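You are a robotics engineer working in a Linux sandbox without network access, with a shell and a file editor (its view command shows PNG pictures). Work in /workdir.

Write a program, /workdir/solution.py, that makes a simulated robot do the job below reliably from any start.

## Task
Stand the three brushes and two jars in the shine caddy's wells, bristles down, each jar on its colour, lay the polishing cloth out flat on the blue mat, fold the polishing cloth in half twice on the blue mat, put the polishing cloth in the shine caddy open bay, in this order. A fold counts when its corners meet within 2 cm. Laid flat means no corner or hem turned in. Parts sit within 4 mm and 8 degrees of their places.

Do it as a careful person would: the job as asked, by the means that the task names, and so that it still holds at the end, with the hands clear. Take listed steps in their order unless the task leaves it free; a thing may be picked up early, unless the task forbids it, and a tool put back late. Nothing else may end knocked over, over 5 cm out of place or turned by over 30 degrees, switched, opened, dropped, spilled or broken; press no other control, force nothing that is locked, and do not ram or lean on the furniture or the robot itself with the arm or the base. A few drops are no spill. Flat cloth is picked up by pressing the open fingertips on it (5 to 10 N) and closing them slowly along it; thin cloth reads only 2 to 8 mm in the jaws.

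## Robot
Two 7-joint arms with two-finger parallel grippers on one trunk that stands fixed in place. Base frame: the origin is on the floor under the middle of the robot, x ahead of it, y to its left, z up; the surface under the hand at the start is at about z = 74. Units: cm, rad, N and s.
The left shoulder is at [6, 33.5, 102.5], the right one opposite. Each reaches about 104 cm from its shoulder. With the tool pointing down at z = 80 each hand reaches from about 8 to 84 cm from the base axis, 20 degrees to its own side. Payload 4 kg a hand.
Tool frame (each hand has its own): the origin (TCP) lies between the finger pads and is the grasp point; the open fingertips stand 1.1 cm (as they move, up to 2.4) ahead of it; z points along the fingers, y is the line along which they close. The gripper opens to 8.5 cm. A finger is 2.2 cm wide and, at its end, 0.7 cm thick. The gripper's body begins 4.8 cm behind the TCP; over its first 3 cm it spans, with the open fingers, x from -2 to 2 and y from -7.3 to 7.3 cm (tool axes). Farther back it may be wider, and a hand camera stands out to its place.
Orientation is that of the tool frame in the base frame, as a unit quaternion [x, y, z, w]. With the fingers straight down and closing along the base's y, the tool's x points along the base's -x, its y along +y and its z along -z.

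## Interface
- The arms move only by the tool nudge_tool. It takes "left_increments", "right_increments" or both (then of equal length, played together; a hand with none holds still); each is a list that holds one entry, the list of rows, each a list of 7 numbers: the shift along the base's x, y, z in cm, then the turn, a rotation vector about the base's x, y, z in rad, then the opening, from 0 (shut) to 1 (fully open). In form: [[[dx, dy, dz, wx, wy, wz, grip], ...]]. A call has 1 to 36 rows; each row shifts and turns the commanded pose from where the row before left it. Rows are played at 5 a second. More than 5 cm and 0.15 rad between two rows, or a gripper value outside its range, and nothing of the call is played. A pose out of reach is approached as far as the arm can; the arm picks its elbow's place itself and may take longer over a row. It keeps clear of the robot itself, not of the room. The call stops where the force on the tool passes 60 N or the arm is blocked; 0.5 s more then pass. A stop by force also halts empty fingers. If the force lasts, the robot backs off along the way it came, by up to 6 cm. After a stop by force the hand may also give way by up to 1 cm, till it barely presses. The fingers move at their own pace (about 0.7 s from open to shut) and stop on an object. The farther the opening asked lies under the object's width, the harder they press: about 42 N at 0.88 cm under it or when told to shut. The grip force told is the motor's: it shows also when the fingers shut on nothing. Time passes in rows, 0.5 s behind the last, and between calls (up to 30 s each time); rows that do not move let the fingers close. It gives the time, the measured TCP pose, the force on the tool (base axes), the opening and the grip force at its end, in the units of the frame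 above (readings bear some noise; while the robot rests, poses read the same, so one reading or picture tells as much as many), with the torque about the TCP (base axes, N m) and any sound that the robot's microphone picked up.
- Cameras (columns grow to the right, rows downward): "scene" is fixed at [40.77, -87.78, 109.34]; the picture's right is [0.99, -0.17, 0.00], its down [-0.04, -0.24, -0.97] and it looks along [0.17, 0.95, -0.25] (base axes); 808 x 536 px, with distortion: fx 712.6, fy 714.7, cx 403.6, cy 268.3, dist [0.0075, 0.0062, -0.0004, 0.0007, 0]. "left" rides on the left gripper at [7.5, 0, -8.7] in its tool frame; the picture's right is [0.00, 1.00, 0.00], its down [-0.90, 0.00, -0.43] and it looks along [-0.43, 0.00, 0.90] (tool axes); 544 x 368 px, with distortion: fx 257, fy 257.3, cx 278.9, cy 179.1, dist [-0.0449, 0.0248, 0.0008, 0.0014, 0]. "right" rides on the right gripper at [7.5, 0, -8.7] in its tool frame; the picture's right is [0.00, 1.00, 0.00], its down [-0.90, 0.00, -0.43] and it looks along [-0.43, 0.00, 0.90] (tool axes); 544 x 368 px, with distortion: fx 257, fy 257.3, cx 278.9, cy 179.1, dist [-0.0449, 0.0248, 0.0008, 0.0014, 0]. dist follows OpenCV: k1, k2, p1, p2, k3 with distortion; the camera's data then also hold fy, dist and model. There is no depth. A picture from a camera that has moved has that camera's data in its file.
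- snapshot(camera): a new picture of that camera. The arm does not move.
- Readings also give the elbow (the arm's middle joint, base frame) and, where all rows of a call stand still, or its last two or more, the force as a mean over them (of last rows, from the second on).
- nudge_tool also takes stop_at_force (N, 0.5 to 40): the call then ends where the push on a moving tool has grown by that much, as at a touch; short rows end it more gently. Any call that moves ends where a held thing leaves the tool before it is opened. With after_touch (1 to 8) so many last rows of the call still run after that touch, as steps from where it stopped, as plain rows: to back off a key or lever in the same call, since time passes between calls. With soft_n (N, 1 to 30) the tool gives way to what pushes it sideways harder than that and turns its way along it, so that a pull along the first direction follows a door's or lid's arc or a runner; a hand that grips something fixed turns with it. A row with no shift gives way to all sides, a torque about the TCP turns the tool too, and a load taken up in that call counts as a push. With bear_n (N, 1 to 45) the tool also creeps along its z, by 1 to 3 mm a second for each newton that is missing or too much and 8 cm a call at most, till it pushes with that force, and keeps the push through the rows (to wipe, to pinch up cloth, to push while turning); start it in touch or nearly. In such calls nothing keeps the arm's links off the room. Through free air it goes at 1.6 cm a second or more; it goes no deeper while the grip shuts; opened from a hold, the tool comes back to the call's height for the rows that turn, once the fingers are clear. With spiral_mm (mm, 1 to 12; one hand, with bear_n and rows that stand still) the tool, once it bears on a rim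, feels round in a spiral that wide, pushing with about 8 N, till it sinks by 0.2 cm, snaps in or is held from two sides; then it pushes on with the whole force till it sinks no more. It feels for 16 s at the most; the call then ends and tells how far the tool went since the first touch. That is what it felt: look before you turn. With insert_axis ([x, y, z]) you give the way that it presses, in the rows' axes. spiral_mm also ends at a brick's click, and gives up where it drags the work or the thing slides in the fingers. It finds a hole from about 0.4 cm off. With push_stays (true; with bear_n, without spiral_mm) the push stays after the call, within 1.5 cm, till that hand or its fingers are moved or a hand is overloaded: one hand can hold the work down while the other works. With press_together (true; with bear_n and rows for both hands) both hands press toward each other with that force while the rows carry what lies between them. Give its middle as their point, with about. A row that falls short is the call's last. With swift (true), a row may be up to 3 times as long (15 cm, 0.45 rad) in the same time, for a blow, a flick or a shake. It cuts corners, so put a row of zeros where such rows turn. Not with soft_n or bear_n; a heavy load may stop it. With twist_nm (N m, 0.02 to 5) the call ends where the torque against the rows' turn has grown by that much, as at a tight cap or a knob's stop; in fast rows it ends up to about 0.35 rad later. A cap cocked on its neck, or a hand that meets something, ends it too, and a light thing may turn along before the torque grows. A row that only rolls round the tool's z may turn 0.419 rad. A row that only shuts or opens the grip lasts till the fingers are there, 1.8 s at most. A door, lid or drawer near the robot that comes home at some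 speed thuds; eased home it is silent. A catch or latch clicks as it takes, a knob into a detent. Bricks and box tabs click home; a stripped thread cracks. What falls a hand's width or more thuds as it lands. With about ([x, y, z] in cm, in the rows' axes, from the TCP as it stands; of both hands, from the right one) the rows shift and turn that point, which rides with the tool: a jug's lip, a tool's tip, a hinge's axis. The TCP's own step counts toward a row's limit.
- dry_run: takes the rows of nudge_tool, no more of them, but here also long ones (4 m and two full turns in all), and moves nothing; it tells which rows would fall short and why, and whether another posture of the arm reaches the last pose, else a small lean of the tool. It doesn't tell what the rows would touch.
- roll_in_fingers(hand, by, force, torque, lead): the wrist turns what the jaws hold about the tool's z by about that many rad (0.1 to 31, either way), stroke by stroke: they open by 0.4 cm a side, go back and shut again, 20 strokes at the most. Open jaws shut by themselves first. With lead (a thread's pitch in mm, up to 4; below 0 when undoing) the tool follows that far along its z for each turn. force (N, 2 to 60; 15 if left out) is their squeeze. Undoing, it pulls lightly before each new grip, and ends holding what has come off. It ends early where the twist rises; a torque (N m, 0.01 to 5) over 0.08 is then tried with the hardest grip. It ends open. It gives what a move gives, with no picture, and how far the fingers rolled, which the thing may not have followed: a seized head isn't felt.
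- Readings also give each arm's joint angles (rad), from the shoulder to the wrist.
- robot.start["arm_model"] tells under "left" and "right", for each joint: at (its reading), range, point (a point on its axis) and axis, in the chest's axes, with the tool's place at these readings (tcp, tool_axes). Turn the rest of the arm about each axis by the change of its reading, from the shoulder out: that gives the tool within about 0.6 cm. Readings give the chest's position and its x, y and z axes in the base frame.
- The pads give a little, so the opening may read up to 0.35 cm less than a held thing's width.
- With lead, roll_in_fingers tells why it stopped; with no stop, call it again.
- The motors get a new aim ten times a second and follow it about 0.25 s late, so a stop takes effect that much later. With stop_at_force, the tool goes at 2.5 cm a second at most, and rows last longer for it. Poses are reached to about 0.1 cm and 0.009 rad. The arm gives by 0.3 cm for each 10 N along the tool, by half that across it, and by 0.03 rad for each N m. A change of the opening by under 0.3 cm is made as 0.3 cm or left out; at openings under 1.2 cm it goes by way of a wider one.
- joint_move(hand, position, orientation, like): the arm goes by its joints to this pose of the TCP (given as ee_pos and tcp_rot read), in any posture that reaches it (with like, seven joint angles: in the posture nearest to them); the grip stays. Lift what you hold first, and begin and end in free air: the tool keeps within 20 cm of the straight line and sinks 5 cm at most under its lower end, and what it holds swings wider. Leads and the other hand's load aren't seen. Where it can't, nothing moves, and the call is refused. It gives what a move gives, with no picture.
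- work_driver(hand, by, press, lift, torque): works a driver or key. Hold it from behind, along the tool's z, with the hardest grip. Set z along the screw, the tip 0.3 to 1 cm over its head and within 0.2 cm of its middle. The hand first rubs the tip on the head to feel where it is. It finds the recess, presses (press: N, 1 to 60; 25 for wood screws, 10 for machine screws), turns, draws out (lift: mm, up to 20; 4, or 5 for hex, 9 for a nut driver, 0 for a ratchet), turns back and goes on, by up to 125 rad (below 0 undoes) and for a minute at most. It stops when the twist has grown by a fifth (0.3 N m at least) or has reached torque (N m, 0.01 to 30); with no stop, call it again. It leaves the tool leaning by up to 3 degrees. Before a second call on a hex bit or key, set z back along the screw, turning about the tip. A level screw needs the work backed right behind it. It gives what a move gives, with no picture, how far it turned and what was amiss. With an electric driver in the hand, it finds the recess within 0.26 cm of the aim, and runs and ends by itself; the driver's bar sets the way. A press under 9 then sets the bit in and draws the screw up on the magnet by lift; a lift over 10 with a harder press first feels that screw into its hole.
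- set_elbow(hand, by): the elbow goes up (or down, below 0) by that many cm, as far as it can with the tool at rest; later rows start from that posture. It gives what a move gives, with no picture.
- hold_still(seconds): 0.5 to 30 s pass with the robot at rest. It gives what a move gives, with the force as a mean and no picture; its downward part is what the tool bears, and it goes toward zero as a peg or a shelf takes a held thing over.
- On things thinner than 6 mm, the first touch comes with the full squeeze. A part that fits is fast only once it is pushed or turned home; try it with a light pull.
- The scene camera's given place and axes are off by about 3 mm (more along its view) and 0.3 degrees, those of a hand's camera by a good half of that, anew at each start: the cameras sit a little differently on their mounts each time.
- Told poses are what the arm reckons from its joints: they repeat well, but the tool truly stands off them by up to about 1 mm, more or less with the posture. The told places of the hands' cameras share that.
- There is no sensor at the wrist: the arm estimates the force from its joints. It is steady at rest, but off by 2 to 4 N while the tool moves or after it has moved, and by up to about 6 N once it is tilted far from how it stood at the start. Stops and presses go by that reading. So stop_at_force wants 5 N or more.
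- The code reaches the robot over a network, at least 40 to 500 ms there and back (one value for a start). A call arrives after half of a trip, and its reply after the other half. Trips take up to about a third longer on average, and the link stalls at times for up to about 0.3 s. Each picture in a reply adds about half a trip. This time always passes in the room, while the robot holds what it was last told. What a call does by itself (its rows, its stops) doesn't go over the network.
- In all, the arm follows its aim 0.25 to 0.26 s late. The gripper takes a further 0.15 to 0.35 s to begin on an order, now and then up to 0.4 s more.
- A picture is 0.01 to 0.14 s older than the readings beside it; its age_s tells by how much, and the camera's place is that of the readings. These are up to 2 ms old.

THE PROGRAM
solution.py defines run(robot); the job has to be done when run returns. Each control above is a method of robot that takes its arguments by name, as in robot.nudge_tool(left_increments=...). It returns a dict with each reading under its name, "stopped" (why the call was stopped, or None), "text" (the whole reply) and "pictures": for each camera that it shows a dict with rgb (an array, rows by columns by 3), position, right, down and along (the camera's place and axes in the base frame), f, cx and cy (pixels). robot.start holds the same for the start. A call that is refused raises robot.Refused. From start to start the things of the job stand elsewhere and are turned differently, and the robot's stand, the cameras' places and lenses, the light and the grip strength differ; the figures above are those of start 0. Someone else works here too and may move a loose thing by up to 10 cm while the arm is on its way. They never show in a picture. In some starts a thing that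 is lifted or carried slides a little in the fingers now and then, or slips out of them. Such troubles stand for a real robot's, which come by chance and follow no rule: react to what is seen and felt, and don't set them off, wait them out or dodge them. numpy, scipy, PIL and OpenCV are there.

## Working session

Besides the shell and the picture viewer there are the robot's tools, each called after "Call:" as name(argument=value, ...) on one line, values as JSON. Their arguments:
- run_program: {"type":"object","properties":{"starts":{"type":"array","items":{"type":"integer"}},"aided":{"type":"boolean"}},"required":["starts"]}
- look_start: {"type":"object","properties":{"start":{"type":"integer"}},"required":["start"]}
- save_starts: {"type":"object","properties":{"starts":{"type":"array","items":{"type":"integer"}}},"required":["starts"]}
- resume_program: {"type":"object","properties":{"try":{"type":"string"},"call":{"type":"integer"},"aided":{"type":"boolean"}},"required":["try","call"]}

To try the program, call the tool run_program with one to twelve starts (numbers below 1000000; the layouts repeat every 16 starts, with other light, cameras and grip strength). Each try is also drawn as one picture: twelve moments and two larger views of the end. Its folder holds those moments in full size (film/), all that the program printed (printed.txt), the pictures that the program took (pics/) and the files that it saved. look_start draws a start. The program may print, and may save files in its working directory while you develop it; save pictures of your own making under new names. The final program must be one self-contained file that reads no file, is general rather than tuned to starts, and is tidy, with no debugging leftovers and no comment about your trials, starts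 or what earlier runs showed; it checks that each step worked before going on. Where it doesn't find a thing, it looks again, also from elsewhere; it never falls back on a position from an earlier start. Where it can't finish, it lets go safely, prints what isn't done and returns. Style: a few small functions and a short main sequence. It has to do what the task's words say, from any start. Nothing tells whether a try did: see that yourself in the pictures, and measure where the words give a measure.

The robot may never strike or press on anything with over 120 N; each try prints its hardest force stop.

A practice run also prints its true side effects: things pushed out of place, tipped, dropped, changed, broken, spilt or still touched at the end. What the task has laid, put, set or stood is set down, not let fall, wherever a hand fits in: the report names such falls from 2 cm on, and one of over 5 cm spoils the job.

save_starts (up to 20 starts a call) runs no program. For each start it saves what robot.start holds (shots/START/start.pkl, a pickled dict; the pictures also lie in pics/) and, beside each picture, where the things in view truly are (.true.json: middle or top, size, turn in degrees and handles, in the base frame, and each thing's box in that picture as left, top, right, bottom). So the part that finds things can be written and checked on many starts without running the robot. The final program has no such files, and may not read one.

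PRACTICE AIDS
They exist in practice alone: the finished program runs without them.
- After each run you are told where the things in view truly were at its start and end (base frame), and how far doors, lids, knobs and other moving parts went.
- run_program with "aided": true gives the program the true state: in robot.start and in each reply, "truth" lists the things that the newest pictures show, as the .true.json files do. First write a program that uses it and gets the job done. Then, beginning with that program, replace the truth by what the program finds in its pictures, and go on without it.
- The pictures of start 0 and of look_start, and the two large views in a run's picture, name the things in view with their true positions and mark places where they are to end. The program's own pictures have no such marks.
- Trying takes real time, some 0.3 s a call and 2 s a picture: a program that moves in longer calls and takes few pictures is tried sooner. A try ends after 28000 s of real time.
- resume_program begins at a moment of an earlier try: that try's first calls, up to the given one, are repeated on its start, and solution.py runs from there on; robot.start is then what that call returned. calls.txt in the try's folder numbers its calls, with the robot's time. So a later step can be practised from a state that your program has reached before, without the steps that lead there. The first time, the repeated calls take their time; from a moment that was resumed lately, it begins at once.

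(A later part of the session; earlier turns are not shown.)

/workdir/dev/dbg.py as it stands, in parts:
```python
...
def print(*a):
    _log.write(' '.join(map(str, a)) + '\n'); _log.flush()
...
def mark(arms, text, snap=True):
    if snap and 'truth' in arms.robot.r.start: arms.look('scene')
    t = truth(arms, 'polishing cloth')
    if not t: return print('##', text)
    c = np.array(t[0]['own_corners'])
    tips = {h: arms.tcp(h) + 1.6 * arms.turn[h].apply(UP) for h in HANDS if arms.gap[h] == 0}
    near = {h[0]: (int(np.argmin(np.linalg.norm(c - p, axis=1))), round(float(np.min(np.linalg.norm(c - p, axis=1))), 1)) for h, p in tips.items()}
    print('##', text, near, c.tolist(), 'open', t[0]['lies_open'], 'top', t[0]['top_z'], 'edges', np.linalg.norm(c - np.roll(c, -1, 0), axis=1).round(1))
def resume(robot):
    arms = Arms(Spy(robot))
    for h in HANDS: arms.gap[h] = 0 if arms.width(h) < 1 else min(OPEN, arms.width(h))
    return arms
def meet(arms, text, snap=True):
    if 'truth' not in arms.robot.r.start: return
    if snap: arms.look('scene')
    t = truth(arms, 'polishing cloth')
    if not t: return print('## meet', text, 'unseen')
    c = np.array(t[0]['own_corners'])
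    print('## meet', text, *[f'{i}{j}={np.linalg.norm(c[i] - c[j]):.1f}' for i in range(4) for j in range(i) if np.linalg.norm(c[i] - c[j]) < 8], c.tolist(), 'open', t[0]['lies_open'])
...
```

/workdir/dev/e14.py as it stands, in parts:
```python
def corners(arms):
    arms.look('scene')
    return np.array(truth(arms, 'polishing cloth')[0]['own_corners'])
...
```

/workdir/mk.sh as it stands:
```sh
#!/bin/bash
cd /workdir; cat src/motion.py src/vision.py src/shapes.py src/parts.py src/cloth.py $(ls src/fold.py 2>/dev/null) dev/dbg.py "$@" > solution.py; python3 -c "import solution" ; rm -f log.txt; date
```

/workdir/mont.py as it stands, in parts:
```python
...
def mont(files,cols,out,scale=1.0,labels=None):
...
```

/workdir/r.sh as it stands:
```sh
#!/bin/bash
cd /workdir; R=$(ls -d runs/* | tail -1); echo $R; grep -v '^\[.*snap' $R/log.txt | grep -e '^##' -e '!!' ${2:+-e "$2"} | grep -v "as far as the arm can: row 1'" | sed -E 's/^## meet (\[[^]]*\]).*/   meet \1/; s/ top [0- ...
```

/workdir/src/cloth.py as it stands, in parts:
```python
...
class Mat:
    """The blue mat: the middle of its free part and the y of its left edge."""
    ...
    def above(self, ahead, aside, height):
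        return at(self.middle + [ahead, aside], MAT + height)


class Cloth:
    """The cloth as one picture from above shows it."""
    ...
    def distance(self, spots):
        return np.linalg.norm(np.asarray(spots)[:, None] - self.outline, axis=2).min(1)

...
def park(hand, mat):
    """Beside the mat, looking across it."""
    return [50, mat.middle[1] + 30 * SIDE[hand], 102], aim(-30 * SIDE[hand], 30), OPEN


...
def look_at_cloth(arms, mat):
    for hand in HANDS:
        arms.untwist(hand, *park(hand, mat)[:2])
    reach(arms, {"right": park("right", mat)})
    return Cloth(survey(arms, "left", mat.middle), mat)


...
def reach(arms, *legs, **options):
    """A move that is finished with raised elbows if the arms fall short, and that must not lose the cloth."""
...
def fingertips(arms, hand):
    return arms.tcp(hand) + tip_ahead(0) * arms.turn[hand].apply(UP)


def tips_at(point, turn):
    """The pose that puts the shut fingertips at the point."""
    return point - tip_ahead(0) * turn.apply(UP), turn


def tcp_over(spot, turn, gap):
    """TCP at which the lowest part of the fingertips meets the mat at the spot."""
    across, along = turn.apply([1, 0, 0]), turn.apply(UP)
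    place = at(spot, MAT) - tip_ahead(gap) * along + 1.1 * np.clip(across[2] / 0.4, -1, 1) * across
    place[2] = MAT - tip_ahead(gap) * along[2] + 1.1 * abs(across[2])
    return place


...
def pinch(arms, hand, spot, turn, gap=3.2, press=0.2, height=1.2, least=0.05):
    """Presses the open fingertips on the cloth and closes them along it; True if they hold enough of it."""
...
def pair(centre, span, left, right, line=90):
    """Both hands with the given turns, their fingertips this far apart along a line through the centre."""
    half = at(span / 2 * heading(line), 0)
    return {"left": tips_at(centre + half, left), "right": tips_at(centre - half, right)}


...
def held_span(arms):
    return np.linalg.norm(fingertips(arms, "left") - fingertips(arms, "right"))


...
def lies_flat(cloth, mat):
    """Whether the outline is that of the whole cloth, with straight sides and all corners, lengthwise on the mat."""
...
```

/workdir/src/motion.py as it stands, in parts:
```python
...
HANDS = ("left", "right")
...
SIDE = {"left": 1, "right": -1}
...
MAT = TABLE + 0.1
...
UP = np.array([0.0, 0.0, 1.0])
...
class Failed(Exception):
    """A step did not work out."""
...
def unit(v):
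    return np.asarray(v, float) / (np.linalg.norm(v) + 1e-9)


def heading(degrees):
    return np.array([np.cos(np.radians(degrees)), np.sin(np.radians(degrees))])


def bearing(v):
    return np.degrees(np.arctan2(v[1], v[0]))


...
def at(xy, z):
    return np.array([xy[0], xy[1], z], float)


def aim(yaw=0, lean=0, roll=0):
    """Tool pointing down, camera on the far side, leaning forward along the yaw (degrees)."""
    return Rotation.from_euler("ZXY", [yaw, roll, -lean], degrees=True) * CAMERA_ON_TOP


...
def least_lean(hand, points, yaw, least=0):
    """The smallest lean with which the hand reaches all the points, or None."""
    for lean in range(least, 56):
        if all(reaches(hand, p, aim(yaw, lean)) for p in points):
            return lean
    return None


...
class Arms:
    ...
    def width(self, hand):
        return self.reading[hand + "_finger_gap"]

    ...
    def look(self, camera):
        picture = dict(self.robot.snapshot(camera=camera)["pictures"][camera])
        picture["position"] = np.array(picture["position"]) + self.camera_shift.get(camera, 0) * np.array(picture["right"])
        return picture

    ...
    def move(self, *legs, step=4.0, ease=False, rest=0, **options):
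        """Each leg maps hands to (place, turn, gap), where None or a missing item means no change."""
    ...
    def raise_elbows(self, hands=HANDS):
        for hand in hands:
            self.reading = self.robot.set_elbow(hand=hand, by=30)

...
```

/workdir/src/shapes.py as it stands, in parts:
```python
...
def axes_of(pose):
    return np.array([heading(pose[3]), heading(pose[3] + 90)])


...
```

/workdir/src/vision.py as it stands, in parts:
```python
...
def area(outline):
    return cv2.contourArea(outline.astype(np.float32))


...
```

Call:
resume_program(try="054_start6", call=176, aided=true)

```text
start 6: the program ran to its end; ended at 398 s after 23 calls; force stops 0; side effects: none; picture: runs/056_start6/film.png
truly, at the start (base frame, cm): black cream jar middle [65.2, -23.6, 76.9], turned 0.0 degrees; brown cream jar middle [57.4, -23.6, 76.9], turned 0.0 degrees; dauber brush middle [71.8, -23.3, 78.7], turned -90.0 degrees; dauber brush middle [71.8, -31.3, 78.7], turned -90.0 degrees; shine brush middle [61.2, -31.3, 76.8], turned 0.0 degrees; polishing cloth middle [78.0, -0.4, 76.1], its own corners [[69.5, 4.5, 75.7], [70.6, -4.5, 74.2], [84.8, 0.9, 74.2], [81.8, 10.4, 74.4]], 26% lying open; blue mat top [70.8, 3.0, 74.1], turned -90.0 degrees; shine caddy open bay top [64.3, -27.3, 74.8], turned 0.0 degrees; navy cream jar middle [57.3, 26.3, 76.1], turned -90.0 degrees; thumb nut middle [55.8, -41.2, 74.7], turned -90.0 degrees; spacer middle [55.8, -46.8, 75.7], turned -90.0 degrees; suede brush middle [68.3, 26.3, 76.0], turned -2.0 degrees; thumb nut middle [62.0, -41.2, 74.7], turned -90.0 degrees; spacer middle [62.0, -46.8, 75.7], turned -90.0 degrees; sole brush middle [56.3, -56.5, 76.0], turned -88.0 degrees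; thumb nut middle [68.2, -41.2, 74.7], turned -90.0 degrees
truly, at the end (base frame, cm): black cream jar middle [65.2, -23.6, 76.9], turned 0.0 degrees; brown cream jar middle [57.4, -23.6, 76.9], turned 0.0 degrees; dauber brush middle [71.8, -23.3, 78.7], turned -90.0 degrees; dauber brush middle [71.8, -31.3, 78.7], turned -90.0 degrees; shine brush middle [61.2, -31.3, 76.8], turned 0.0 degrees; polishing cloth middle [64.3, 2.9, 75.7], its own corners [[55.7, 8.3, 74.7], [59.1, 9.2, 74.2], [59.4, 6.7, 74.2], [58.5, 4.1, 74.9]], 23% lying open; blue mat top [70.8, 3.0, 74.1], turned -90.0 degrees; shine caddy open bay top [64.3, -27.3, 74.8], turned 0.0 degrees; thumb nut middle [55.8, -41.2, 74.7], turned -90.0 degrees; thumb nut middle [62.0, -41.2, 74.7], turned -90.0 degrees; spacer middle [55.8, -46.8, 75.7], turned -90.0 degrees; spacer middle [62.0, -46.8, 75.7], turned -90.0 degrees; thumb nut middle [68.2, -41.2, 74.7], turned -90.0 degrees; shine caddy middle [71.0, -27.3, 75.4], turned 0.0 degrees; spacer middle [68.2, -46.8, 75.7], turned -90.0 degrees; navy cream jar middle [57.3, 26.3, 76.1], turned -90.0 degrees
truly, parts that move: brown carton right wall turns from 90 (shut) to 0 (open) degrees: 2 at the start, 2 to 2 on the way, 2 at the end; brown carton right bottom flap turns from 90 (shut) to 0 (open) degrees: -0 at the start, -0 to -0 on the way, -0 at the end; brown carton back bottom flap turns from 90 (shut) to 0 (open) degrees: 0 at the start, 0 to 0 on the way, 0 at the end; brown carton back wall turns from 90 (shut) to 0 (open) degrees: 178 at the start, 178 to 178 on the way, 178 at the end; brown carton back top flap turns from 90 (shut) to 0 (open) degrees: 0 at the start, 0 to 0 on the way, 0 at the end
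```

```bash
cd /workdir && ./r.sh 30 touch
```

```text
runs/056_start6
## mat [71.   3.1] 20.8
## look {} [[55.8, 4.7, 77.2], [56.1, 6.3, 75.2], [57.1, 5.7, 74.7], [57.5, 4.3, 75.2]] open 0.27 edges [2.6 1.3 1.5 2.7]
## STEP a
## meet start 10=2.6 20=3.0 21=1.3 30=2.7 31=2.4 32=1.5 [[55.8, 4.7, 77.2], [56.1, 6.3, 75.2], [57.1, 5.7, 74.7], [57.5, 4.3, 75.2]] open 0.27
## edge [64.03 -6.97] [64.05 -6.9 ]
   touch 0.48
## w r 0.2
## meet gripped 10=2.5 20=3.1 21=1.3 30=2.6 31=2.2 32=1.4 [[55.6, 4.6, 77.1], [55.9, 6.2, 75.2], [57.0, 5.8, 74.6], [57.3, 4.5, 75.1]] open 0.26
## meet hanging 10=3.3 20=4.4 21=2.2 30=3.7 31=4.2 32=3.5 [[57.6, 5.5, 77.3], [59.7, 4.6, 74.9], [60.7, 2.8, 75.7], [57.7, 1.8, 77.3]] open 0.1
## meet laid 10=3.7 20=4.3 21=3.2 30=4.6 31=5.4 32=2.6 [[55.8, 7.6, 74.7], [59.1, 9.2, 74.2], [59.8, 6.1, 74.2], [58.6, 3.9, 74.9]] open 0.22
## look {} [[55.7, 8.3, 74.7], [59.1, 9.2, 74.2], [59.4, 6.7, 74.2], [58.5, 4.1, 74.9]] open 0.23 edges [3.6 2.5 2.8 5.1]
## STEP b
## meet moved 10=3.6 20=4.1 21=2.5 30=5.1 31=5.2 32=2.8 [[55.7, 8.3, 74.7], [59.1, 9.2, 74.2], [59.4, 6.7, 74.2], [58.5, 4.1, 74.9]] open 0.23
## box 3 [64.5  3.6] [15.8 14.7 15.4 12.6] [0.5 2.9 0.5 1.7] [14.7 16.4] 198
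```

```bash
cd /workdir && ls runs/056_start6/pics | grep png; cat dev/../mont.py | head -20; python3 - <<'EOF'
import sys,glob,cv2
sys.path[:0]=['.','dev']
from mont import *
fs=sorted(glob.glob('runs/056_start6/pics/*.png'))
fs=[f for f in fs if '000_' not in f]
ims=[];n=[]
for f in fs:
    im=cv2.imread(f)
    if 'scene' in f: im=im[200:420,330:655]
    ims.append(cv2.resize(im,(544,368),interpolation=cv2.INTER_CUBIC)); n.append(f.split('/')[-1])
mont(ims[2:11],3,'v/a.png',1.0,n[2:11])
EOF
```

```text
215_left.png
216_scene.png
219_right.png
224_right.png
225_scene.png
227_right.png
228_scene.png
231_scene.png
236_left.png
237_scene.png
import sys,cv2,numpy as np
def mont(files,cols,out,scale=1.0,labels=None):
    ims=[cv2.imread(f) if isinstance(f,str) else f for f in files]
    ims=[cv2.resize(i,None,fx=scale,fy=scale,interpolation=cv2.INTER_AREA if scale<1 else cv2.INTER_CUBIC) for i in ims]
    h=max(i.shape[0] for i in ims);w=max(i.shape[1] for i in ims)
    rows=(len(ims)+cols-1)//cols
    M=np.zeros((rows*h,cols*w,3),np.uint8)
    for k,i in enumerate(ims):
        r,c=divmod(k,cols);M[r*h:r*h+i.shape[0],c*w:c*w+i.shape[1]]=i
        if labels: cv2.putText(M,str(labels[k]),(c*w+4,r*h+16),0,0.55,(0,255,255),2)
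    cv2.imwrite(out,M)
```

View /workdir/v/a.png

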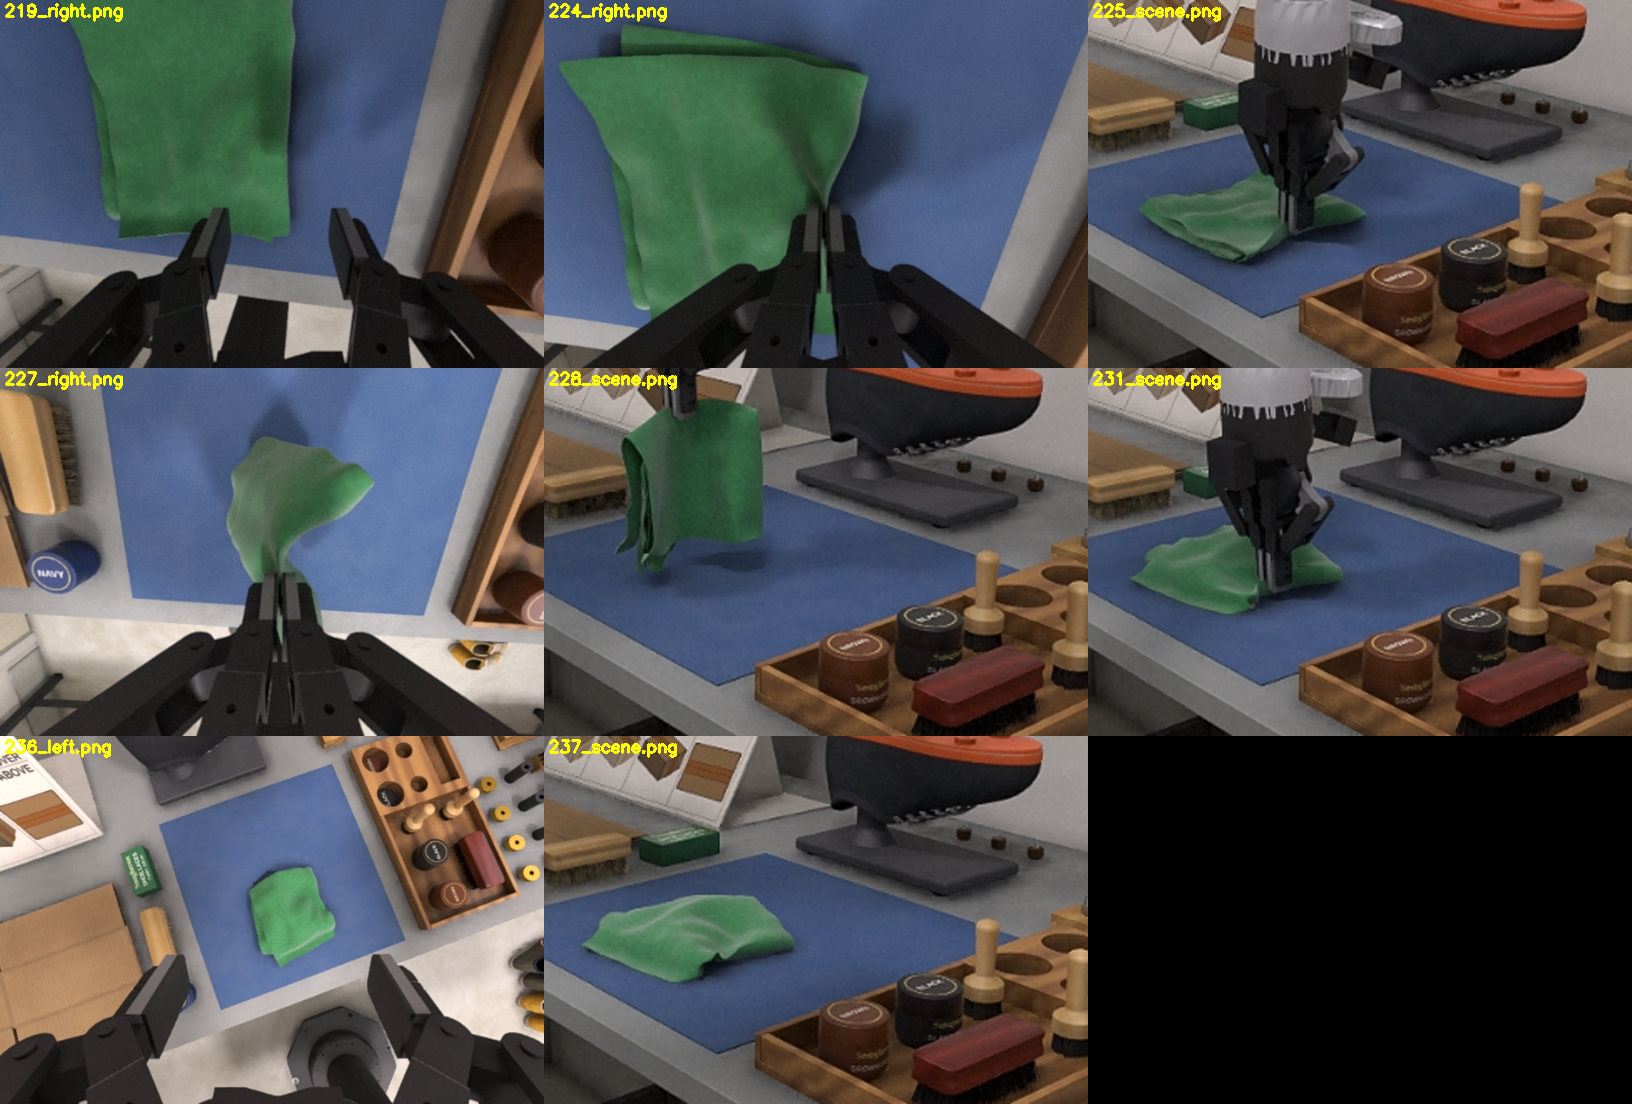

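```bash
cd /workdir && cp src/fold.py dev/fold_v1.py && cp src/cloth.py dev/cloth_v6.py && cat > src/fold.py <<'EOF'


# ---------------------------------------------------------------- folding the cloth and putting it away

def show_box(cloth, what):
    frame = cloth.frame()
    sides = np.linalg.norm(frame - np.roll(frame, -1, 0), axis=1)
    print("## box", what, frame.mean(0).round(1), sides.round(1), cloth.distance(frame).round(1), np.round(sorted(cv2.minAreaRect(cloth.outline.astype(np.float32))[1]), 1), round(area(cloth.outline)))


def pat(arms, paths, floor=0.0):
    """Each hand presses its shut fingertips straight down on its spots, one after the other."""
    turns = {hand: aim(0, least_lean(hand, [at(spot, MAT + 8) for spot in spots], 0, 5) or 50) for hand, spots in paths.items()}

    def over(index, height):
        return {hand: (tcp_over(spots[index], turns[hand], 0) + (floor + height) * UP, turns[hand], 0.1) for hand, spots in paths.items()}

    reach(arms, over(0, 7))
    count = len(next(iter(paths.values())))
    reach(arms, *[over(index, height) for index in range(count) for height in (2.2, 0, 0, 2.2)], over(-1, 7), step=0.8)


def pat_corners(arms, corners, middle, floor=0.0):
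    pat(arms, {hand: [corner + depth * unit(np.sign(middle - corner)) for depth in (3.6, 2.2, 0.8)] for hand, corner in corners.items()}, floor)


def fold_lengthwise(arms, mat, cloth):
    """Lifts the flat cloth by the middles of its short edges and lays it down doubled, the crease on the left."""
    far_left, near_left, near_right, far_right = cloth.frame()
    far, near = (far_left + far_right) / 2 - [0, 0.4], (near_left + near_right) / 2 - [0, 0.4]
    along = unit(far - near)
    for hand, spot, lean in (("left", far - 2.4 * along, 38), ("right", near + 0.9 * along, 30)):
        turn = aim(bearing(along), lean)
        over = tcp_over(spot, turn, 3.2)
        reach(arms, {hand: (over + [-4, 8 * SIDE[hand], 10], turn, 3.2)})
        arms.raise_elbows([hand])
        reach(arms, {hand: (over + 3 * UP,)})
        if not any(pinch(arms, hand, spot, turn, 3.2, press, least=0.145) for press in (0.25, 0.4)):
            raise Failed("the cloth's edge could not be pinched")
    span = held_span(arms)

    def line(aside, height):
        return pair(mat.above(-0.7, aside, height), span, aim(0, 38), aim(0, 30), 0)

    reach(arms, line(0, 14), step=2)
    reach(arms, line(-8, 14), ease=True, rest=4, step=1.5)
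    meet(arms, "hang1")
    reach(arms, line(-7, 11.5), line(-3, 9.6), line(2.5, 4.6), line(5.5, 2.2), line(7, 1.3), step=1.5)
    arms.move({hand: (None, None, 2.5) for hand in HANDS}, rest=1)
    reach(arms, {hand: (arms.place[hand] + [0, 1, 4],) for hand in HANDS},
          {hand: (arms.place[hand] + [-4, 12 * SIDE[hand], 12],) for hand in HANDS})


def rim_near(cloth, spot, outward):
    """The point of the outline that lies level with the spot."""
    depth, aside = ((cloth.rims - spot) @ axes_of([0, 0, 0, bearing(outward)]).T).T
    depth = depth[(np.abs(aside) < 1.5) & (np.abs(depth) < 3)]
    if not len(depth):
        raise Failed("the cloth's edge is not where it was")
    return spot + np.median(depth) * outward


def abreast(centre, span, tilt, line=90):
    return pair(centre, span, aim(line - 180, 38, tilt), aim(line, 38, -tilt), line)


def fold_crosswise(arms, mat, cloth):
    """Lifts the doubled cloth by its middle line and lays it down in four, the new crease towards the robot."""
    far_left, near_left, near_right, far_right = cloth.frame()
    edges = {"left": (far_left + near_left) / 2, "right": (far_right + near_right) / 2}
    across = heading(bearing(far_left - near_left) + 90)
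    edges = {hand: edge + ((edges["left"] + edges["right"]) / 2 - edge) @ heading(bearing(across) - 90) * heading(bearing(across) - 90) for hand, edge in edges.items()}
    turns = {hand: aim(bearing(-SIDE[hand] * across), 38) for hand in HANDS}
    reach(arms, {hand: (tcp_over(edges[hand], turns[hand], 6) + at(3 * SIDE[hand] * across, 5), turns[hand], 6) for hand in HANDS})
    arms.raise_elbows()
    for hand, insets in (("right", (0.1, 0.4, 0.7, 1.0)), ("left", (1.3, 1.8))):
        edge = rim_near(Cloth(arms.look(hand), mat), edges[hand], SIDE[hand] * across)
        print("## hand", hand, edge - edges[hand])
        if not any(pinch(arms, hand, edge - inset * SIDE[hand] * across, turns[hand], 3.2, 0.25, 2.5, least=0.145) for inset in insets):
            raise Failed("the doubled cloth could not be pinched")
    span = held_span(arms)
    meet(arms, "took2")
    lay_packet(arms, mat.above(-14, 0, 0), span)
    return span


END_TILT = 10


def lay_packet(arms, crease, span, line=90):
    """Lets the cloth hang from the crease held and draws it towards the robot until the crease lies at its place."""
    def pose(ahead, height, tilt):
        return abreast(crease + at(ahead * heading(line - 90), height), span, tilt, line)

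    reach(arms, pose(12, 18, 15), step=2)
    reach(arms, pose(17.5, 18, 25), ease=True, rest=4, step=1.5)
    meet(arms, "hang2")
    reach(arms, pose(16.5, 15, 25), pose(12.5, 13.2, 25), pose(5, 5.5, 20), pose(1.8, 2.6, END_TILT), pose(0, 1.6, END_TILT), step=1.5)
EOF
cat > dev/e26.py <<'EOF'
def see(arms, mat, name):
    cloth = look_at_cloth(arms, mat); mark(arms, 'look'); print('## STEP', name); meet(arms, name, False); show_box(cloth, name)
    return cloth
def regrip(arms, mat, span):
    meet(arms, 'laid')
    held = {h: arms.place[h] for h in HANDS}
    arms.move({h: (None, None, 3.5) for h in HANDS}, rest=1)
    meet(arms, 'opened')
    reach(arms, {h: (held[h] + [-1, 0, 5],) for h in HANDS}, rest=5)
    meet(arms, 'clear'); arms.look('right')
    reach(arms, {h: (held[h] + [-0.8, 0, 3], None, 4.0) for h in HANDS}, {h: (held[h] + [-0.8, 0, -0.5],) for h in HANDS}, step=1)
    meet(arms, 'down')
    arms.move({h: (None, None, 0) for h in HANDS}, rest=1)
    print('## w', arms.width('left'), arms.width('right'))
    meet(arms, 'shut')
    lay_packet(arms, mat.above(-14, 0, 0), span)
    arms.move({h: (None, None, 3.5) for h in HANDS}, rest=1)
    reach(arms, {h: (held[h] + [-1, 0, 5],) for h in HANDS}, rest=2)
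    meet(arms, 'moved')
def run(robot):
    arms = resume(robot)
    mat = Mat([70.9, 2.7], 20.6)
    print('## mat', mat.middle, mat.left)
    cloth = see(arms, mat, 'start')
    fl, nl, nr, fr = frame = cloth.frame()
    pat_corners(arms, {'left': fl, 'right': fr}, frame.mean(0))
    pat_corners(arms, {'left': nl, 'right': nr}, frame.mean(0))
    cloth = see(arms, mat, 'patted'); lies_flat(cloth, mat)
    fold_lengthwise(arms, mat, cloth)
    cloth = see(arms, mat, 'f1')
    span = fold_crosswise(arms, mat, cloth)
    regrip(arms, mat, span)
EOF
./mk.sh dev/e26.py; sed -n 112,124p runs/054_start8/log.txt | cut -c1-150
```

```text
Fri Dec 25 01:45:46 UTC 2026
[72] t=127.5/243 l p=[83.51, 17.71, 104.79] a=[0, 42, 0] f=[1.1, 0.5, 1.0] gap=0.52 e=[32, 16, 131] q=[0.6, 0.8, 0.8, 1.1, -0.6, 0.7, 0.1] r p=[55.37,
[73] t=129.1/246 l p=[83.52, 20.67, 102.8] a=[0, 42, 0] f=[0.1, 0.2, 1.0] gap=0.52 e=[32, 18, 132] q=[0.6, 0.8, 0.7, 1.1, -0.6, 0.7, 0.2] r p=[55.35, 
[74] snap scene
## hanging 28.8 {'l': (3, 1.9), 'r': (2, 0.9)} [[86.6, 19.3, 78.3], [56.0, 18.0, 77.2], [55.2, 20.5, 101.4], [85.7, 21.7, 100.5]] open 0.16 top 101.5 
[75] t=136.1/264 l p=[83.54, -7.77, 77.04] a=[0, 42, 0] f=[-2.3, 2.2, 0.5] gap=0.2 e=[34, 2, 108] q=[0.9, 1.4, 1.0, 0.7, -0.6, 0.7, -0.5] r p=[55.34, 
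[76] t=138.2/268 l p=[83.54, -7.78, 77.07] a=[0, 42, 0] f=[-1.3, 1.1, -0.1] gap=2.6 e=[34, 2, 108] q=[0.9, 1.4, 1.0, 0.7, -0.6, 0.7, -0.5] r p=[55.35,
[77] t=139.9/270 l p=[77.85, -2.79, 90.96] a=[0, 42, 0] f=[1.1, 1.4, -0.6] gap=2.6 e=[27, 2, 122] q=[1.0, 1.1, 0.9, 1.1, -0.6, 0.6, -0.3] r p=[50.65, 
[78] t=141.8/271 r p=[49.9, -27.35, 102.05] a=[30, 30, 0] f=[-0.2, 0.0, 1.0] gap=8.52 e=[11, -49, 141] q=[-1.2, 0.4, -1.5, 2.0, 0.4, 0.6, 0.1]
[79] t=144.1/272 l p=[58.59, 7.16, 110.01] a=[-20, 30, 0] f=[0.1, 0.2, 0.6] gap=8.52 e=[14, 19, 142] q=[1.1, 0.4, 0.9, 1.5, -0.4, 0.9, 0.2]
[80] snap left
[81] snap scene
## look {} [[87.3, 14.9, 74.5], [55.5, 15.8, 74.2], [55.0, -8.9, 74.9], [86.2, -8.0, 75.9]] open 0.95 top 75.9 edges [31.8 24.7 31.2 23. ]
## flat? [71.2  3.3] [32.2 25.2 31.9 25.1] [0.8 0.9 0.2 0.9] 0.2 -1.8 796
```

Call:
resume_program(try="054_start8", call=79, aided=true)

```text
start 8: the program crashed; ended at 202 s after 27 calls; force stops 0; side effects: polishing cloth is still touched; picture: runs/057_start8/film.png
truly, at the start (base frame, cm): black cream jar middle [65.2, -23.6, 76.9], turned 0.0 degrees; brown cream jar middle [57.4, -23.6, 76.9], turned 0.0 degrees; dauber brush middle [71.8, -23.3, 78.7], turned -90.0 degrees; dauber brush middle [71.8, -31.3, 78.7], turned -90.0 degrees; shine brush middle [61.2, -31.3, 76.8], turned 0.0 degrees; polishing cloth middle [79.1, 1.2, 75.9], its own corners [[70.7, 7.0, 74.2], [70.1, -1.2, 74.4], [86.1, 0.7, 74.2], [85.0, 12.5, 74.4]], 33% lying open; blue mat top [70.8, 3.0, 74.1], turned -90.0 degrees; shine caddy open bay top [64.3, -27.3, 74.8], turned 0.0 degrees; navy cream jar middle [57.3, 26.3, 76.1], turned -90.0 degrees; spacer middle [55.8, -46.8, 75.7], turned -90.0 degrees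; thumb nut middle [55.8, -41.2, 74.7], turned -90.0 degrees; spacer middle [62.0, -46.8, 75.7], turned -90.0 degrees; thumb nut middle [62.0, -41.2, 74.7], turned -90.0 degrees; suede brush middle [68.3, 26.3, 76.0], turned -2.0 degrees; sole brush middle [56.3, -56.5, 76.0], turned -88.0 degrees; spacer middle [68.2, -46.8, 75.7], turned -90.0 degrees
truly, at the end (base frame, cm): black cream jar middle [65.2, -23.6, 76.9], turned 0.0 degrees; brown cream jar middle [57.4, -23.6, 76.9], turned 0.0 degrees; dauber brush middle [71.8, -23.3, 78.7], turned -90.0 degrees; dauber brush middle [71.8, -31.3, 78.7], turned -90.0 degrees; shine brush middle [61.2, -31.3, 76.8], turned 0.0 degrees; polishing cloth middle [71.3, 3.0, 74.4], its own corners [[88.0, 13.4, 74.4], [55.9, 16.0, 74.2], [55.0, -9.4, 74.4], [86.6, -8.1, 75.4]], 94% lying open; blue mat top [70.8, 3.0, 74.1], turned -90.0 degrees; shine caddy open bay top [64.3, -27.3, 74.8], turned 0.0 degrees; football boot middle [98.3, 6.0, 82.0], turned -90.0 degrees; shiny stud middle [95.4, 4.8, 90.8], turned -90.0 degrees; shiny stud middle [100.9, -1.2, 90.8], turned -90.0 degrees; shiny stud middle [95.3, -17.0, 76.7], turned -90.0 degrees; lace box middle [81.0, 26.3, 75.3], turned 2.0 degrees; shiny stud middle [99.8, -17.0, 76.7], turned -90.0 degrees; stud rack middle [99.8, -17.0, 75.0], turned 0.0 degrees; shiny stud middle [100.4, 16.3, 90.8], turned -90.0 degrees
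truly, parts that move: brown carton right wall turns from 90 (shut) to 0 (open) degrees: 2 at the start, 2 to 2 on the way, 2 at the end; brown carton right top flap turns from 90 (shut) to 0 (open) degrees: -0 at the start, -0 to -0 on the way, -0 at the end; brown carton right bottom flap turns from 90 (shut) to 0 (open) degrees: -0 at the start, -0 to -0 on the way, -0 at the end; brown carton back bottom flap turns from 90 (shut) to 0 (open) degrees: 0 at the start, 0 to 0 on the way, 0 at the end; brown carton back wall turns from 90 (shut) to 0 (open) degrees: 178 at the start, 178 to 178 on the way, 178 at the end; brown carton front bottom flap turns from 90 (shut) to 0 (open) degrees: 0 at the start, 0 to 0 on the way, 0 at the end; brown carton left bottom flap turns from 90 (shut) to 0 (open) degrees: 0 at the start, 0 to 0 on the way, 0 at the end
Traceback (most recent call last):
  File "solution.py", line 1175, in run
    fold_lengthwise(arms, mat, cloth)
    ~~~~~~~~~~~~~~~^^^^^^^^^^^^^^^^^^
  File "solution.py", line 1034, in fold_lengthwise
    reach(arms, {hand: (over + 3 * UP,)})
    ~~~~~^^^^^^^^^^^^^^^^^^^^^^^^^^^^^^^^
  File "solution.py", line 752, in reach
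    raise Failed("the hands cannot get there")
<run_path>.Failed: the hands cannot get there
```

```bash
cd /workdir && ./r.sh 50 touch
```

```text
runs/057_start8
## mat [70.9  2.7] 20.6
## look {} [[87.3, 14.9, 74.5], [55.5, 15.8, 74.2], [55.0, -8.9, 74.9], [86.2, -8.0, 75.9]] open 0.95 edges [31.8 24.7 31.2 23. ]
## STEP start
## meet start [[87.3, 14.9, 74.5], [55.5, 15.8, 74.2], [55.0, -8.9, 74.9], [86.2, -8.0, 75.9]] open 0.95
## box start [71.2  3.3] [32.2 25.2 31.9 25.2] [0.9 0.9 0.2 0.9] [25.4 32.6] 797
## look {} [[87.3, 15.0, 74.5], [55.2, 15.7, 74.2], [55.1, -9.4, 74.3], [86.2, -9.3, 75.4]] open 0.97 edges [32.1 25.1 31.1 24.3]
## STEP patted
## meet patted [[87.3, 15.0, 74.5], [55.2, 15.7, 74.2], [55.1, -9.4, 74.3], [86.2, -9.3, 75.4]] open 0.97
## box patted [71.3  3.1] [32.2 25.5 32.2 25.5] [0.7 0.7 0.4 0.6] [25.7 32.6] 812
## flat? [71.3  3.1] [32.2 25.5 32.2 25.5] [0.7 0.7 0.4 0.6] 0.2 -1.8 812
   touch 0.35
## w l 0.24
   !! [right hand out of reach: row 1 (row 1: the arm would meet the other arm; short by 0.6 ]
   !! [right hand out of reach: row 2 (row 2: the arm would meet the other arm; short by 1.8 ]
```

```bash
cd /workdir && tail -22 runs/057_start8/log.txt | cut -c1-330; ls runs/057_start8/film; cat runs/057_start8/calls.txt | tail -30
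```

```text
## flat? [71.3  3.1] [32.2 25.5 32.2 25.5] [0.7 0.7 0.4 0.6] 0.2 -1.8 812
[15] t=178.4/36 l p=[80.33, 10.31, 86.65] a=[-1, 38, 0] f=[0.8, -0.5, 0.5] gap=3.16 e=[33, 10, 125] q=[0.7, 1.0, 0.7, 1.3, -0.8, 0.5, 0.1]
[16] t=180.5/37
   !! ['left hand out of reach, approached as far as the arm can: row 1']
[17] t=181.6/38 l p=[84.37, 2.26, 79.69] a=[-1, 38, 0] f=[0.3, -0.7, 0.2] gap=3.16 e=[38, 10, 117] q=[0.6, 1.2, 0.5, 0.9, -0.2, 0.5, -0.4]
[18] t=183.1/39 l p=[84.46, 2.31, 77.76] a=[-1, 38, 0] f=[-0.1, -1.9, -0.7] gap=3.16 e=[38, 10, 116] q=[0.6, 1.2, 0.5, 0.9, -0.2, 0.5, -0.4]
[19] t=184.7/41 STOP l p=[84.37, 2.35, 76.87] a=[-1, 38, 0] f=[0.3, 0.4, 1.5] gap=3.16 e=[38, 10, 116] q=[0.6, 1.2, 0.5, 0.9, -0.2, 0.5, -0.4]
   touch 0.35
[20] t=190.6/55 l p=[84.47, 2.37, 76.9] a=[-1, 38, 0] f=[0.3, 1.1, 3.8] gap=0.24 e=[38, 10, 116] q=[0.6, 1.2, 0.5, 0.9, -0.2, 0.5, -0.4]
[21] t=191.3/57 l p=[84.36, 2.33, 77.31] a=[-1, 38, 0] f=[1.2, -1.1, -0.4] gap=0.24 e=[38, 10, 116] q=[0.6, 1.2, 0.5, 0.9, -0.2, 0.5, -0.4]
## w l 0.24
[22] t=194.8/65 r p=[51.94, -4.88, 86.67] a=[-1, 30, 0] f=[0.8, -0.7, -0.2] gap=3.2 e=[23, -18, 138] q=[0.7, 0.6, -0.0, 1.9, 1.0, 0.5, -1.6]
[23] t=195.6/67
   !! ['right hand out of reach, approached as far as the arm can: row 1']
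[24] t=196.6/70 r p=[53.04, -2.57, 84.59] a=[-1, 30, 0] f=[-0.3, -1.8, 1.7] gap=3.2 e=[24, -16, 136] q=[0.8, 0.6, -0.0, 1.8, 1.0, 0.5, -1.6]
   !! ['right hand out of reach, approached as far as the arm can: row 1 (row 1: the arm would meet the other arm; short by 0.6 ']
[25] t=197.8/73
   !! ['left hand out of reach, approached as far as the arm can: row 1']
[26] t=198.7/74
   !! ['right hand out of reach, approached as far as the arm can: row 1']
[27] t=201.5/80 r p=[54.39, -0.17, 82.37] a=[-1, 30, 0] f=[-0.5, -1.3, 0.8] gap=3.2 e=[20, -8, 133] q=[1.1, 0.7, 0.4, 1.8, 0.3, 0.3, -1.1]
   !! ['right hand out of reach, approached as far as the arm can: row 2 (row 2: the arm would meet the other arm; short by 1.8 ']
00_0s.png
01_11s.png
02_31s.png
03_51s.png
04_70s.png
05_85s.png
06_104s.png
07_116s.png
08_144s.png
09_158s.png
10_185s.png
11_202s.png
77 139.9 s nudge_tool
78 141.8 s nudge_tool
79 144.1 s nudge_tool
80 144.8 s nudge_tool
81 145.6 s nudge_tool
82 145.6 s snapshot
83 145.8 s snapshot
84 149.5 s nudge_tool
85 158.0 s nudge_tool
86 158.9 s nudge_tool
87 161.8 s nudge_tool
88 170.3 s nudge_tool
89 171.0 s nudge_tool
90 173.2 s nudge_tool
91 175.1 s nudge_tool
92 175.2 s snapshot
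93 175.3 s snapshot
94 178.4 s nudge_tool
95 180.5 s set_elbow
96 181.6 s nudge_tool
97 183.1 s nudge_tool
98 184.7 s nudge_tool
99 190.6 s nudge_tool
100 191.3 s nudge_tool
101 194.8 s nudge_tool
102 195.6 s set_elbow
103 196.6 s nudge_tool
104 197.8 s set_elbow
105 198.7 s set_elbow
106 201.5 s nudge_tool
```

```bash
cd /workdir && python3 - <<'EOF'
s=open('src/fold.py').read()
a=s.index('def fold_lengthwise'); b=s.index('def rim_near')
s=s[:a]+'''def fold_lengthwise(arms, mat, cloth):
    """Lifts the flat cloth by the middles of its short edges and lays it down doubled, the crease on the right."""
    far_left, near_left, near_right, far_right = cloth.frame()
    far, near = (far_left + far_right) / 2 + [0, 0.4], (near_left + near_right) / 2 + [0, 0.4]
    along = unit(far - near)
    reach(arms, {"left": park("left", mat)})
    for hand, spot, lean in (("right", near + 0.9 * along, 25), ("left", far - 2.4 * along, 38)):
        turn = aim(bearing(along), lean)
        over = tcp_over(spot, turn, 3.2)
        arms.raise_elbows([hand])
        reach(arms, {hand: (over + [-2, 5 * SIDE[hand], 10], turn, 3.2)}, {hand: (over + 3 * UP,)})
        if not any(pinch(arms, hand, spot, turn, 3.2, press, least=0.145) for press in (0.25, 0.4)):
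            raise Failed("the cloth's edge could not be pinched")
        if hand == "right":
            reach(arms, {hand: tips_at(fingertips(arms, hand) + 0.5 * UP, aim(0, 25, 25))})
    span = held_span(arms)

    def line(aside, height):
        return pair(mat.above(-0.7, aside, height), span, aim(0, 40), aim(0, 25, 25), 0)

    reach(arms, line(0, 14), step=2)
    reach(arms, line(9, 14), ease=True, rest=4, step=1.5)
    meet(arms, "hang1")
    reach(arms, line(8, 11.5), line(4, 9.6), line(-1.5, 4.6), line(-4.5, 2.2), line(-6, 1.3), step=1.5)
    arms.move({hand: (None, None, 2.5) for hand in HANDS}, rest=1)
    reach(arms, {hand: (arms.place[hand] + [0, -1, 4],) for hand in HANDS},
          {hand: (arms.place[hand] + [-4, 12 * SIDE[hand], 12],) for hand in HANDS})


'''+s[b:]
s=s.replace('(("right", (0.1, 0.4, 0.7, 1.0)), ("left", (1.3, 1.8)))','(("left", (0.1, 0.4, 0.7, 1.0)), ("right", (1.3, 1.8)))')
open('src/fold.py','w').write(s)
EOF
./mk.sh dev/e26.py
```

```text
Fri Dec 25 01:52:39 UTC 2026
```

Call:
resume_program(try="054_start8", call=79, aided=true)

```text
start 8: the program ran to its end; ended at 276 s after 73 calls; force stops 0; side effects: none; picture: runs/058_start8/film.png
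truly, at the start (base frame, cm): black cream jar middle [65.2, -23.6, 76.9], turned 0.0 degrees; brown cream jar middle [57.4, -23.6, 76.9], turned 0.0 degrees; dauber brush middle [71.8, -23.3, 78.7], turned -90.0 degrees; dauber brush middle [71.8, -31.3, 78.7], turned -90.0 degrees; shine brush middle [61.2, -31.3, 76.8], turned 0.0 degrees; polishing cloth middle [79.1, 1.2, 75.9], its own corners [[70.7, 7.0, 74.2], [70.1, -1.2, 74.4], [86.1, 0.7, 74.2], [85.0, 12.5, 74.4]], 33% lying open; blue mat top [70.8, 3.0, 74.1], turned -90.0 degrees; shine caddy open bay top [64.3, -27.3, 74.8], turned 0.0 degrees; navy cream jar middle [57.3, 26.3, 76.1], turned -90.0 degrees; spacer middle [55.8, -46.8, 75.7], turned -90.0 degrees; thumb nut middle [55.8, -41.2, 74.7], turned -90.0 degrees; spacer middle [62.0, -46.8, 75.7], turned -90.0 degrees; thumb nut middle [62.0, -41.2, 74.7], turned -90.0 degrees; suede brush middle [68.3, 26.3, 76.0], turned -2.0 degrees; sole brush middle [56.3, -56.5, 76.0], turned -88.0 degrees; spacer middle [68.2, -46.8, 75.7], turned -90.0 degrees
truly, at the end (base frame, cm): black cream jar middle [65.2, -23.6, 76.9], turned 0.0 degrees; brown cream jar middle [57.4, -23.6, 76.9], turned 0.0 degrees; dauber brush middle [71.8, -23.3, 78.7], turned -90.0 degrees; dauber brush middle [71.8, -31.3, 78.7], turned -90.0 degrees; shine brush middle [61.2, -31.3, 76.8], turned 0.0 degrees; polishing cloth middle [64.6, 1.8, 74.6], its own corners [[72.5, 5.8, 76.2], [72.1, 6.2, 74.2], [72.4, 9.3, 74.5], [72.6, 7.1, 74.8]], 27% lying open; blue mat top [70.8, 3.0, 74.1], turned -90.0 degrees; shine caddy open bay top [64.3, -27.3, 74.8], turned 0.0 degrees; navy cream jar middle [57.3, 26.3, 76.1], turned -90.0 degrees; suede brush middle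 [68.3, 26.3, 76.0], turned -2.0 degrees; shine caddy middle [71.0, -27.3, 75.4], turned 0.0 degrees; lace box middle [81.0, 26.3, 75.3], turned 2.0 degrees; brown carton right bottom flap middle [58.3, 40.5, 74.5], turned to -0.0 degrees (shut 90.0, open 0.0); brown carton back bottom flap middle [57.9, 44.0, 75.2], turned to 0.0 degrees (shut 90.0, open 0.0); brown carton back wall middle [67.3, 44.0, 75.2], turned to 178.0 degrees (shut 90.0, open 0.0); thumb nut middle [55.8, -41.2, 74.7], turned -90.0 degrees
truly, parts that move: brown carton right bottom flap turns from 90 (shut) to 0 (open) degrees: -0 at the start, -0 to -0 on the way, -0 at the end; brown carton right wall turns from 90 (shut) to 0 (open) degrees: 2 at the start, 2 to 2 on the way, 2 at the end; brown carton back bottom flap turns from 90 (shut) to 0 (open) degrees: 0 at the start, 0 to 0 on the way, 0 at the end; brown carton back wall turns from 90 (shut) to 0 (open) degrees: 178 at the start, 178 to 178 on the way, 178 at the end; brown carton right top flap turns from 90 (shut) to 0 (open) degrees: -0 at the start, -0 to -0 on the way, -0 at the end
```

```bash
cd /workdir && ./r.sh 42 touch
```

```text
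runs/058_start8
## mat [70.9  2.7] 20.6
## look {} [[87.3, 14.9, 74.5], [55.5, 15.8, 74.2], [55.0, -8.9, 74.9], [86.2, -8.0, 75.9]] open 0.95 edges [31.8 24.7 31.2 23. ]
## STEP start
## meet start [[87.3, 14.9, 74.5], [55.5, 15.8, 74.2], [55.0, -8.9, 74.9], [86.2, -8.0, 75.9]] open 0.95
## box start [71.2  3.3] [32.2 25.2 31.9 25.2] [0.8 0.9 0.2 0.9] [25.4 32.6] 797
## look {} [[87.3, 14.9, 74.5], [55.3, 15.8, 74.2], [55.3, -9.3, 74.7], [86.3, -8.6, 75.5]] open 0.95 edges [32.  25.1 31.  23.5]
## STEP patted
## meet patted [[87.3, 14.9, 74.5], [55.3, 15.8, 74.2], [55.3, -9.3, 74.7], [86.3, -8.6, 75.5]] open 0.95
## box patted [71.1  3.2] [32.1 25.3 32.  25.3] [0.8 0.8 0.5 0.6] [25.5 32.6] 802
## flat? [71.1  3.2] [32.1 25.3 32.  25.3] [0.8 0.8 0.5 0.6] 0.3 -1.9 802
   touch 0.03
## w r 0.28
   touch 0.33
## w l 0.24
## meet hang1 21=3.2 30=2.4 [[85.8, 11.0, 78.0], [53.9, 11.8, 78.4], [53.6, 10.6, 75.4], [85.4, 8.7, 77.7]] open 0.15
## look {} [[86.1, 6.6, 75.3], [54.1, 7.2, 74.4], [53.7, 9.0, 74.7], [86.2, 7.8, 74.4]] open 0.51 edges [32.   1.9 32.5  1.5]
## STEP f1
## meet f1 21=1.9 30=1.5 [[86.1, 6.6, 75.3], [54.1, 7.2, 74.4], [53.7, 9.0, 74.7], [86.2, 7.8, 74.4]] open 0.51
## box f1 [70.1  2.2] [33.1 13.5 32.9 12.5] [0.9 0.5 0.  0.3] [13.6 33.2] 426
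## hand left [-0. -0.]
   touch 0.28
## w l 0.24
## hand right [0.01 0.31]
   touch 0.07
## w r 0.2
## meet took2 21=2.0 30=1.8 [[85.0, 6.3, 75.3], [56.0, 7.8, 74.4], [55.6, 9.7, 74.7], [85.0, 7.9, 74.4]] open 0.48
## meet hang2 10=2.4 20=3.0 21=3.2 30=2.2 31=2.2 32=1.0 [[76.5, 5.9, 77.0], [74.2, 5.4, 77.1], [75.0, 8.4, 76.4], [74.9, 7.4, 76.6]] open 0.08
## meet laid 10=2.1 20=2.5 21=2.5 30=1.9 31=2.4 32=0.7 [[71.9, 6.5, 76.0], [71.1, 5.9, 74.2], [71.9, 8.3, 74.2], [71.9, 8.1, 74.9]] open 0.26
## meet opened 10=2.0 20=2.6 21=2.5 30=2.0 31=2.5 32=0.8 [[71.9, 6.4, 76.0], [71.1, 5.9, 74.2], [71.9, 8.3, 74.2], [71.9, 8.1, 75.0]] open 0.28
## meet clear 10=2.0 20=2.6 21=2.5 30=2.0 31=2.5 32=0.8 [[71.9, 6.4, 76.0], [71.1, 5.9, 74.2], [71.9, 8.3, 74.2], [71.9, 8.1, 75.0]] open 0.28
## meet down 10=2.0 20=2.6 21=2.5 30=2.0 31=2.5 32=0.8 [[71.9, 6.4, 76.0], [71.1, 5.9, 74.2], [71.9, 8.3, 74.2], [71.9, 8.1, 75.0]] open 0.28
## w 0.16 0.2
## meet shut 10=1.6 20=3.0 21=2.5 30=1.9 31=1.8 32=1.1 [[71.3, 5.9, 75.9], [71.1, 5.9, 74.3], [71.9, 8.3, 74.2], [71.7, 7.5, 74.9]] open 0.27
## meet hang2 10=2.5 20=4.5 21=3.0 30=2.3 31=0.5 32=2.7 [[77.1, 4.2, 76.3], [75.0, 5.5, 76.1], [75.7, 8.4, 75.6], [75.4, 5.7, 75.9]] open 0.08
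## meet moved 10=2.1 20=3.9 21=3.1 30=1.9 31=1.2 32=2.2 [[72.5, 5.8, 76.2], [72.1, 6.2, 74.2], [72.4, 9.3, 74.5], [72.6, 7.1, 74.8]] open 0.27
```

```bash
cd /workdir && cat > dev/pm.py <<'EOF'
"""python3 dev/pm.py RUNDIR first count cols [x0 y0 w]: montage of a run's pictures; scene pictures cropped."""
import sys,glob,cv2,os
sys.path[:0]=['.','dev']
from mont import *
R=glob.glob('runs/'+sys.argv[1]+'*')[0]
fs=sorted([f for f in glob.glob(R+'/pics/*.png') if '000_' not in f],key=lambda x:int(os.path.basename(x).split('_')[0]))
a,n,cols=map(int,sys.argv[2:5]); x0,y0,w=map(int,sys.argv[5:8]) if len(sys.argv)>5 else (330,230,300)
fs=fs[a:][:n]
ims=[]
for f in fs:
    im=cv2.imread(f)
    if 'scene' in f: im=im[y0:y0+w*368//544,x0:x0+w]
    ims.append(cv2.resize(im,(480,325),interpolation=cv2.INTER_CUBIC))
mont(ims,cols,'v/a.png',1.0,[os.path.basename(f) for f in fs])
EOF
python3 dev/pm.py 058 3 16 4 360 230 260
```

```text
(no output)
```

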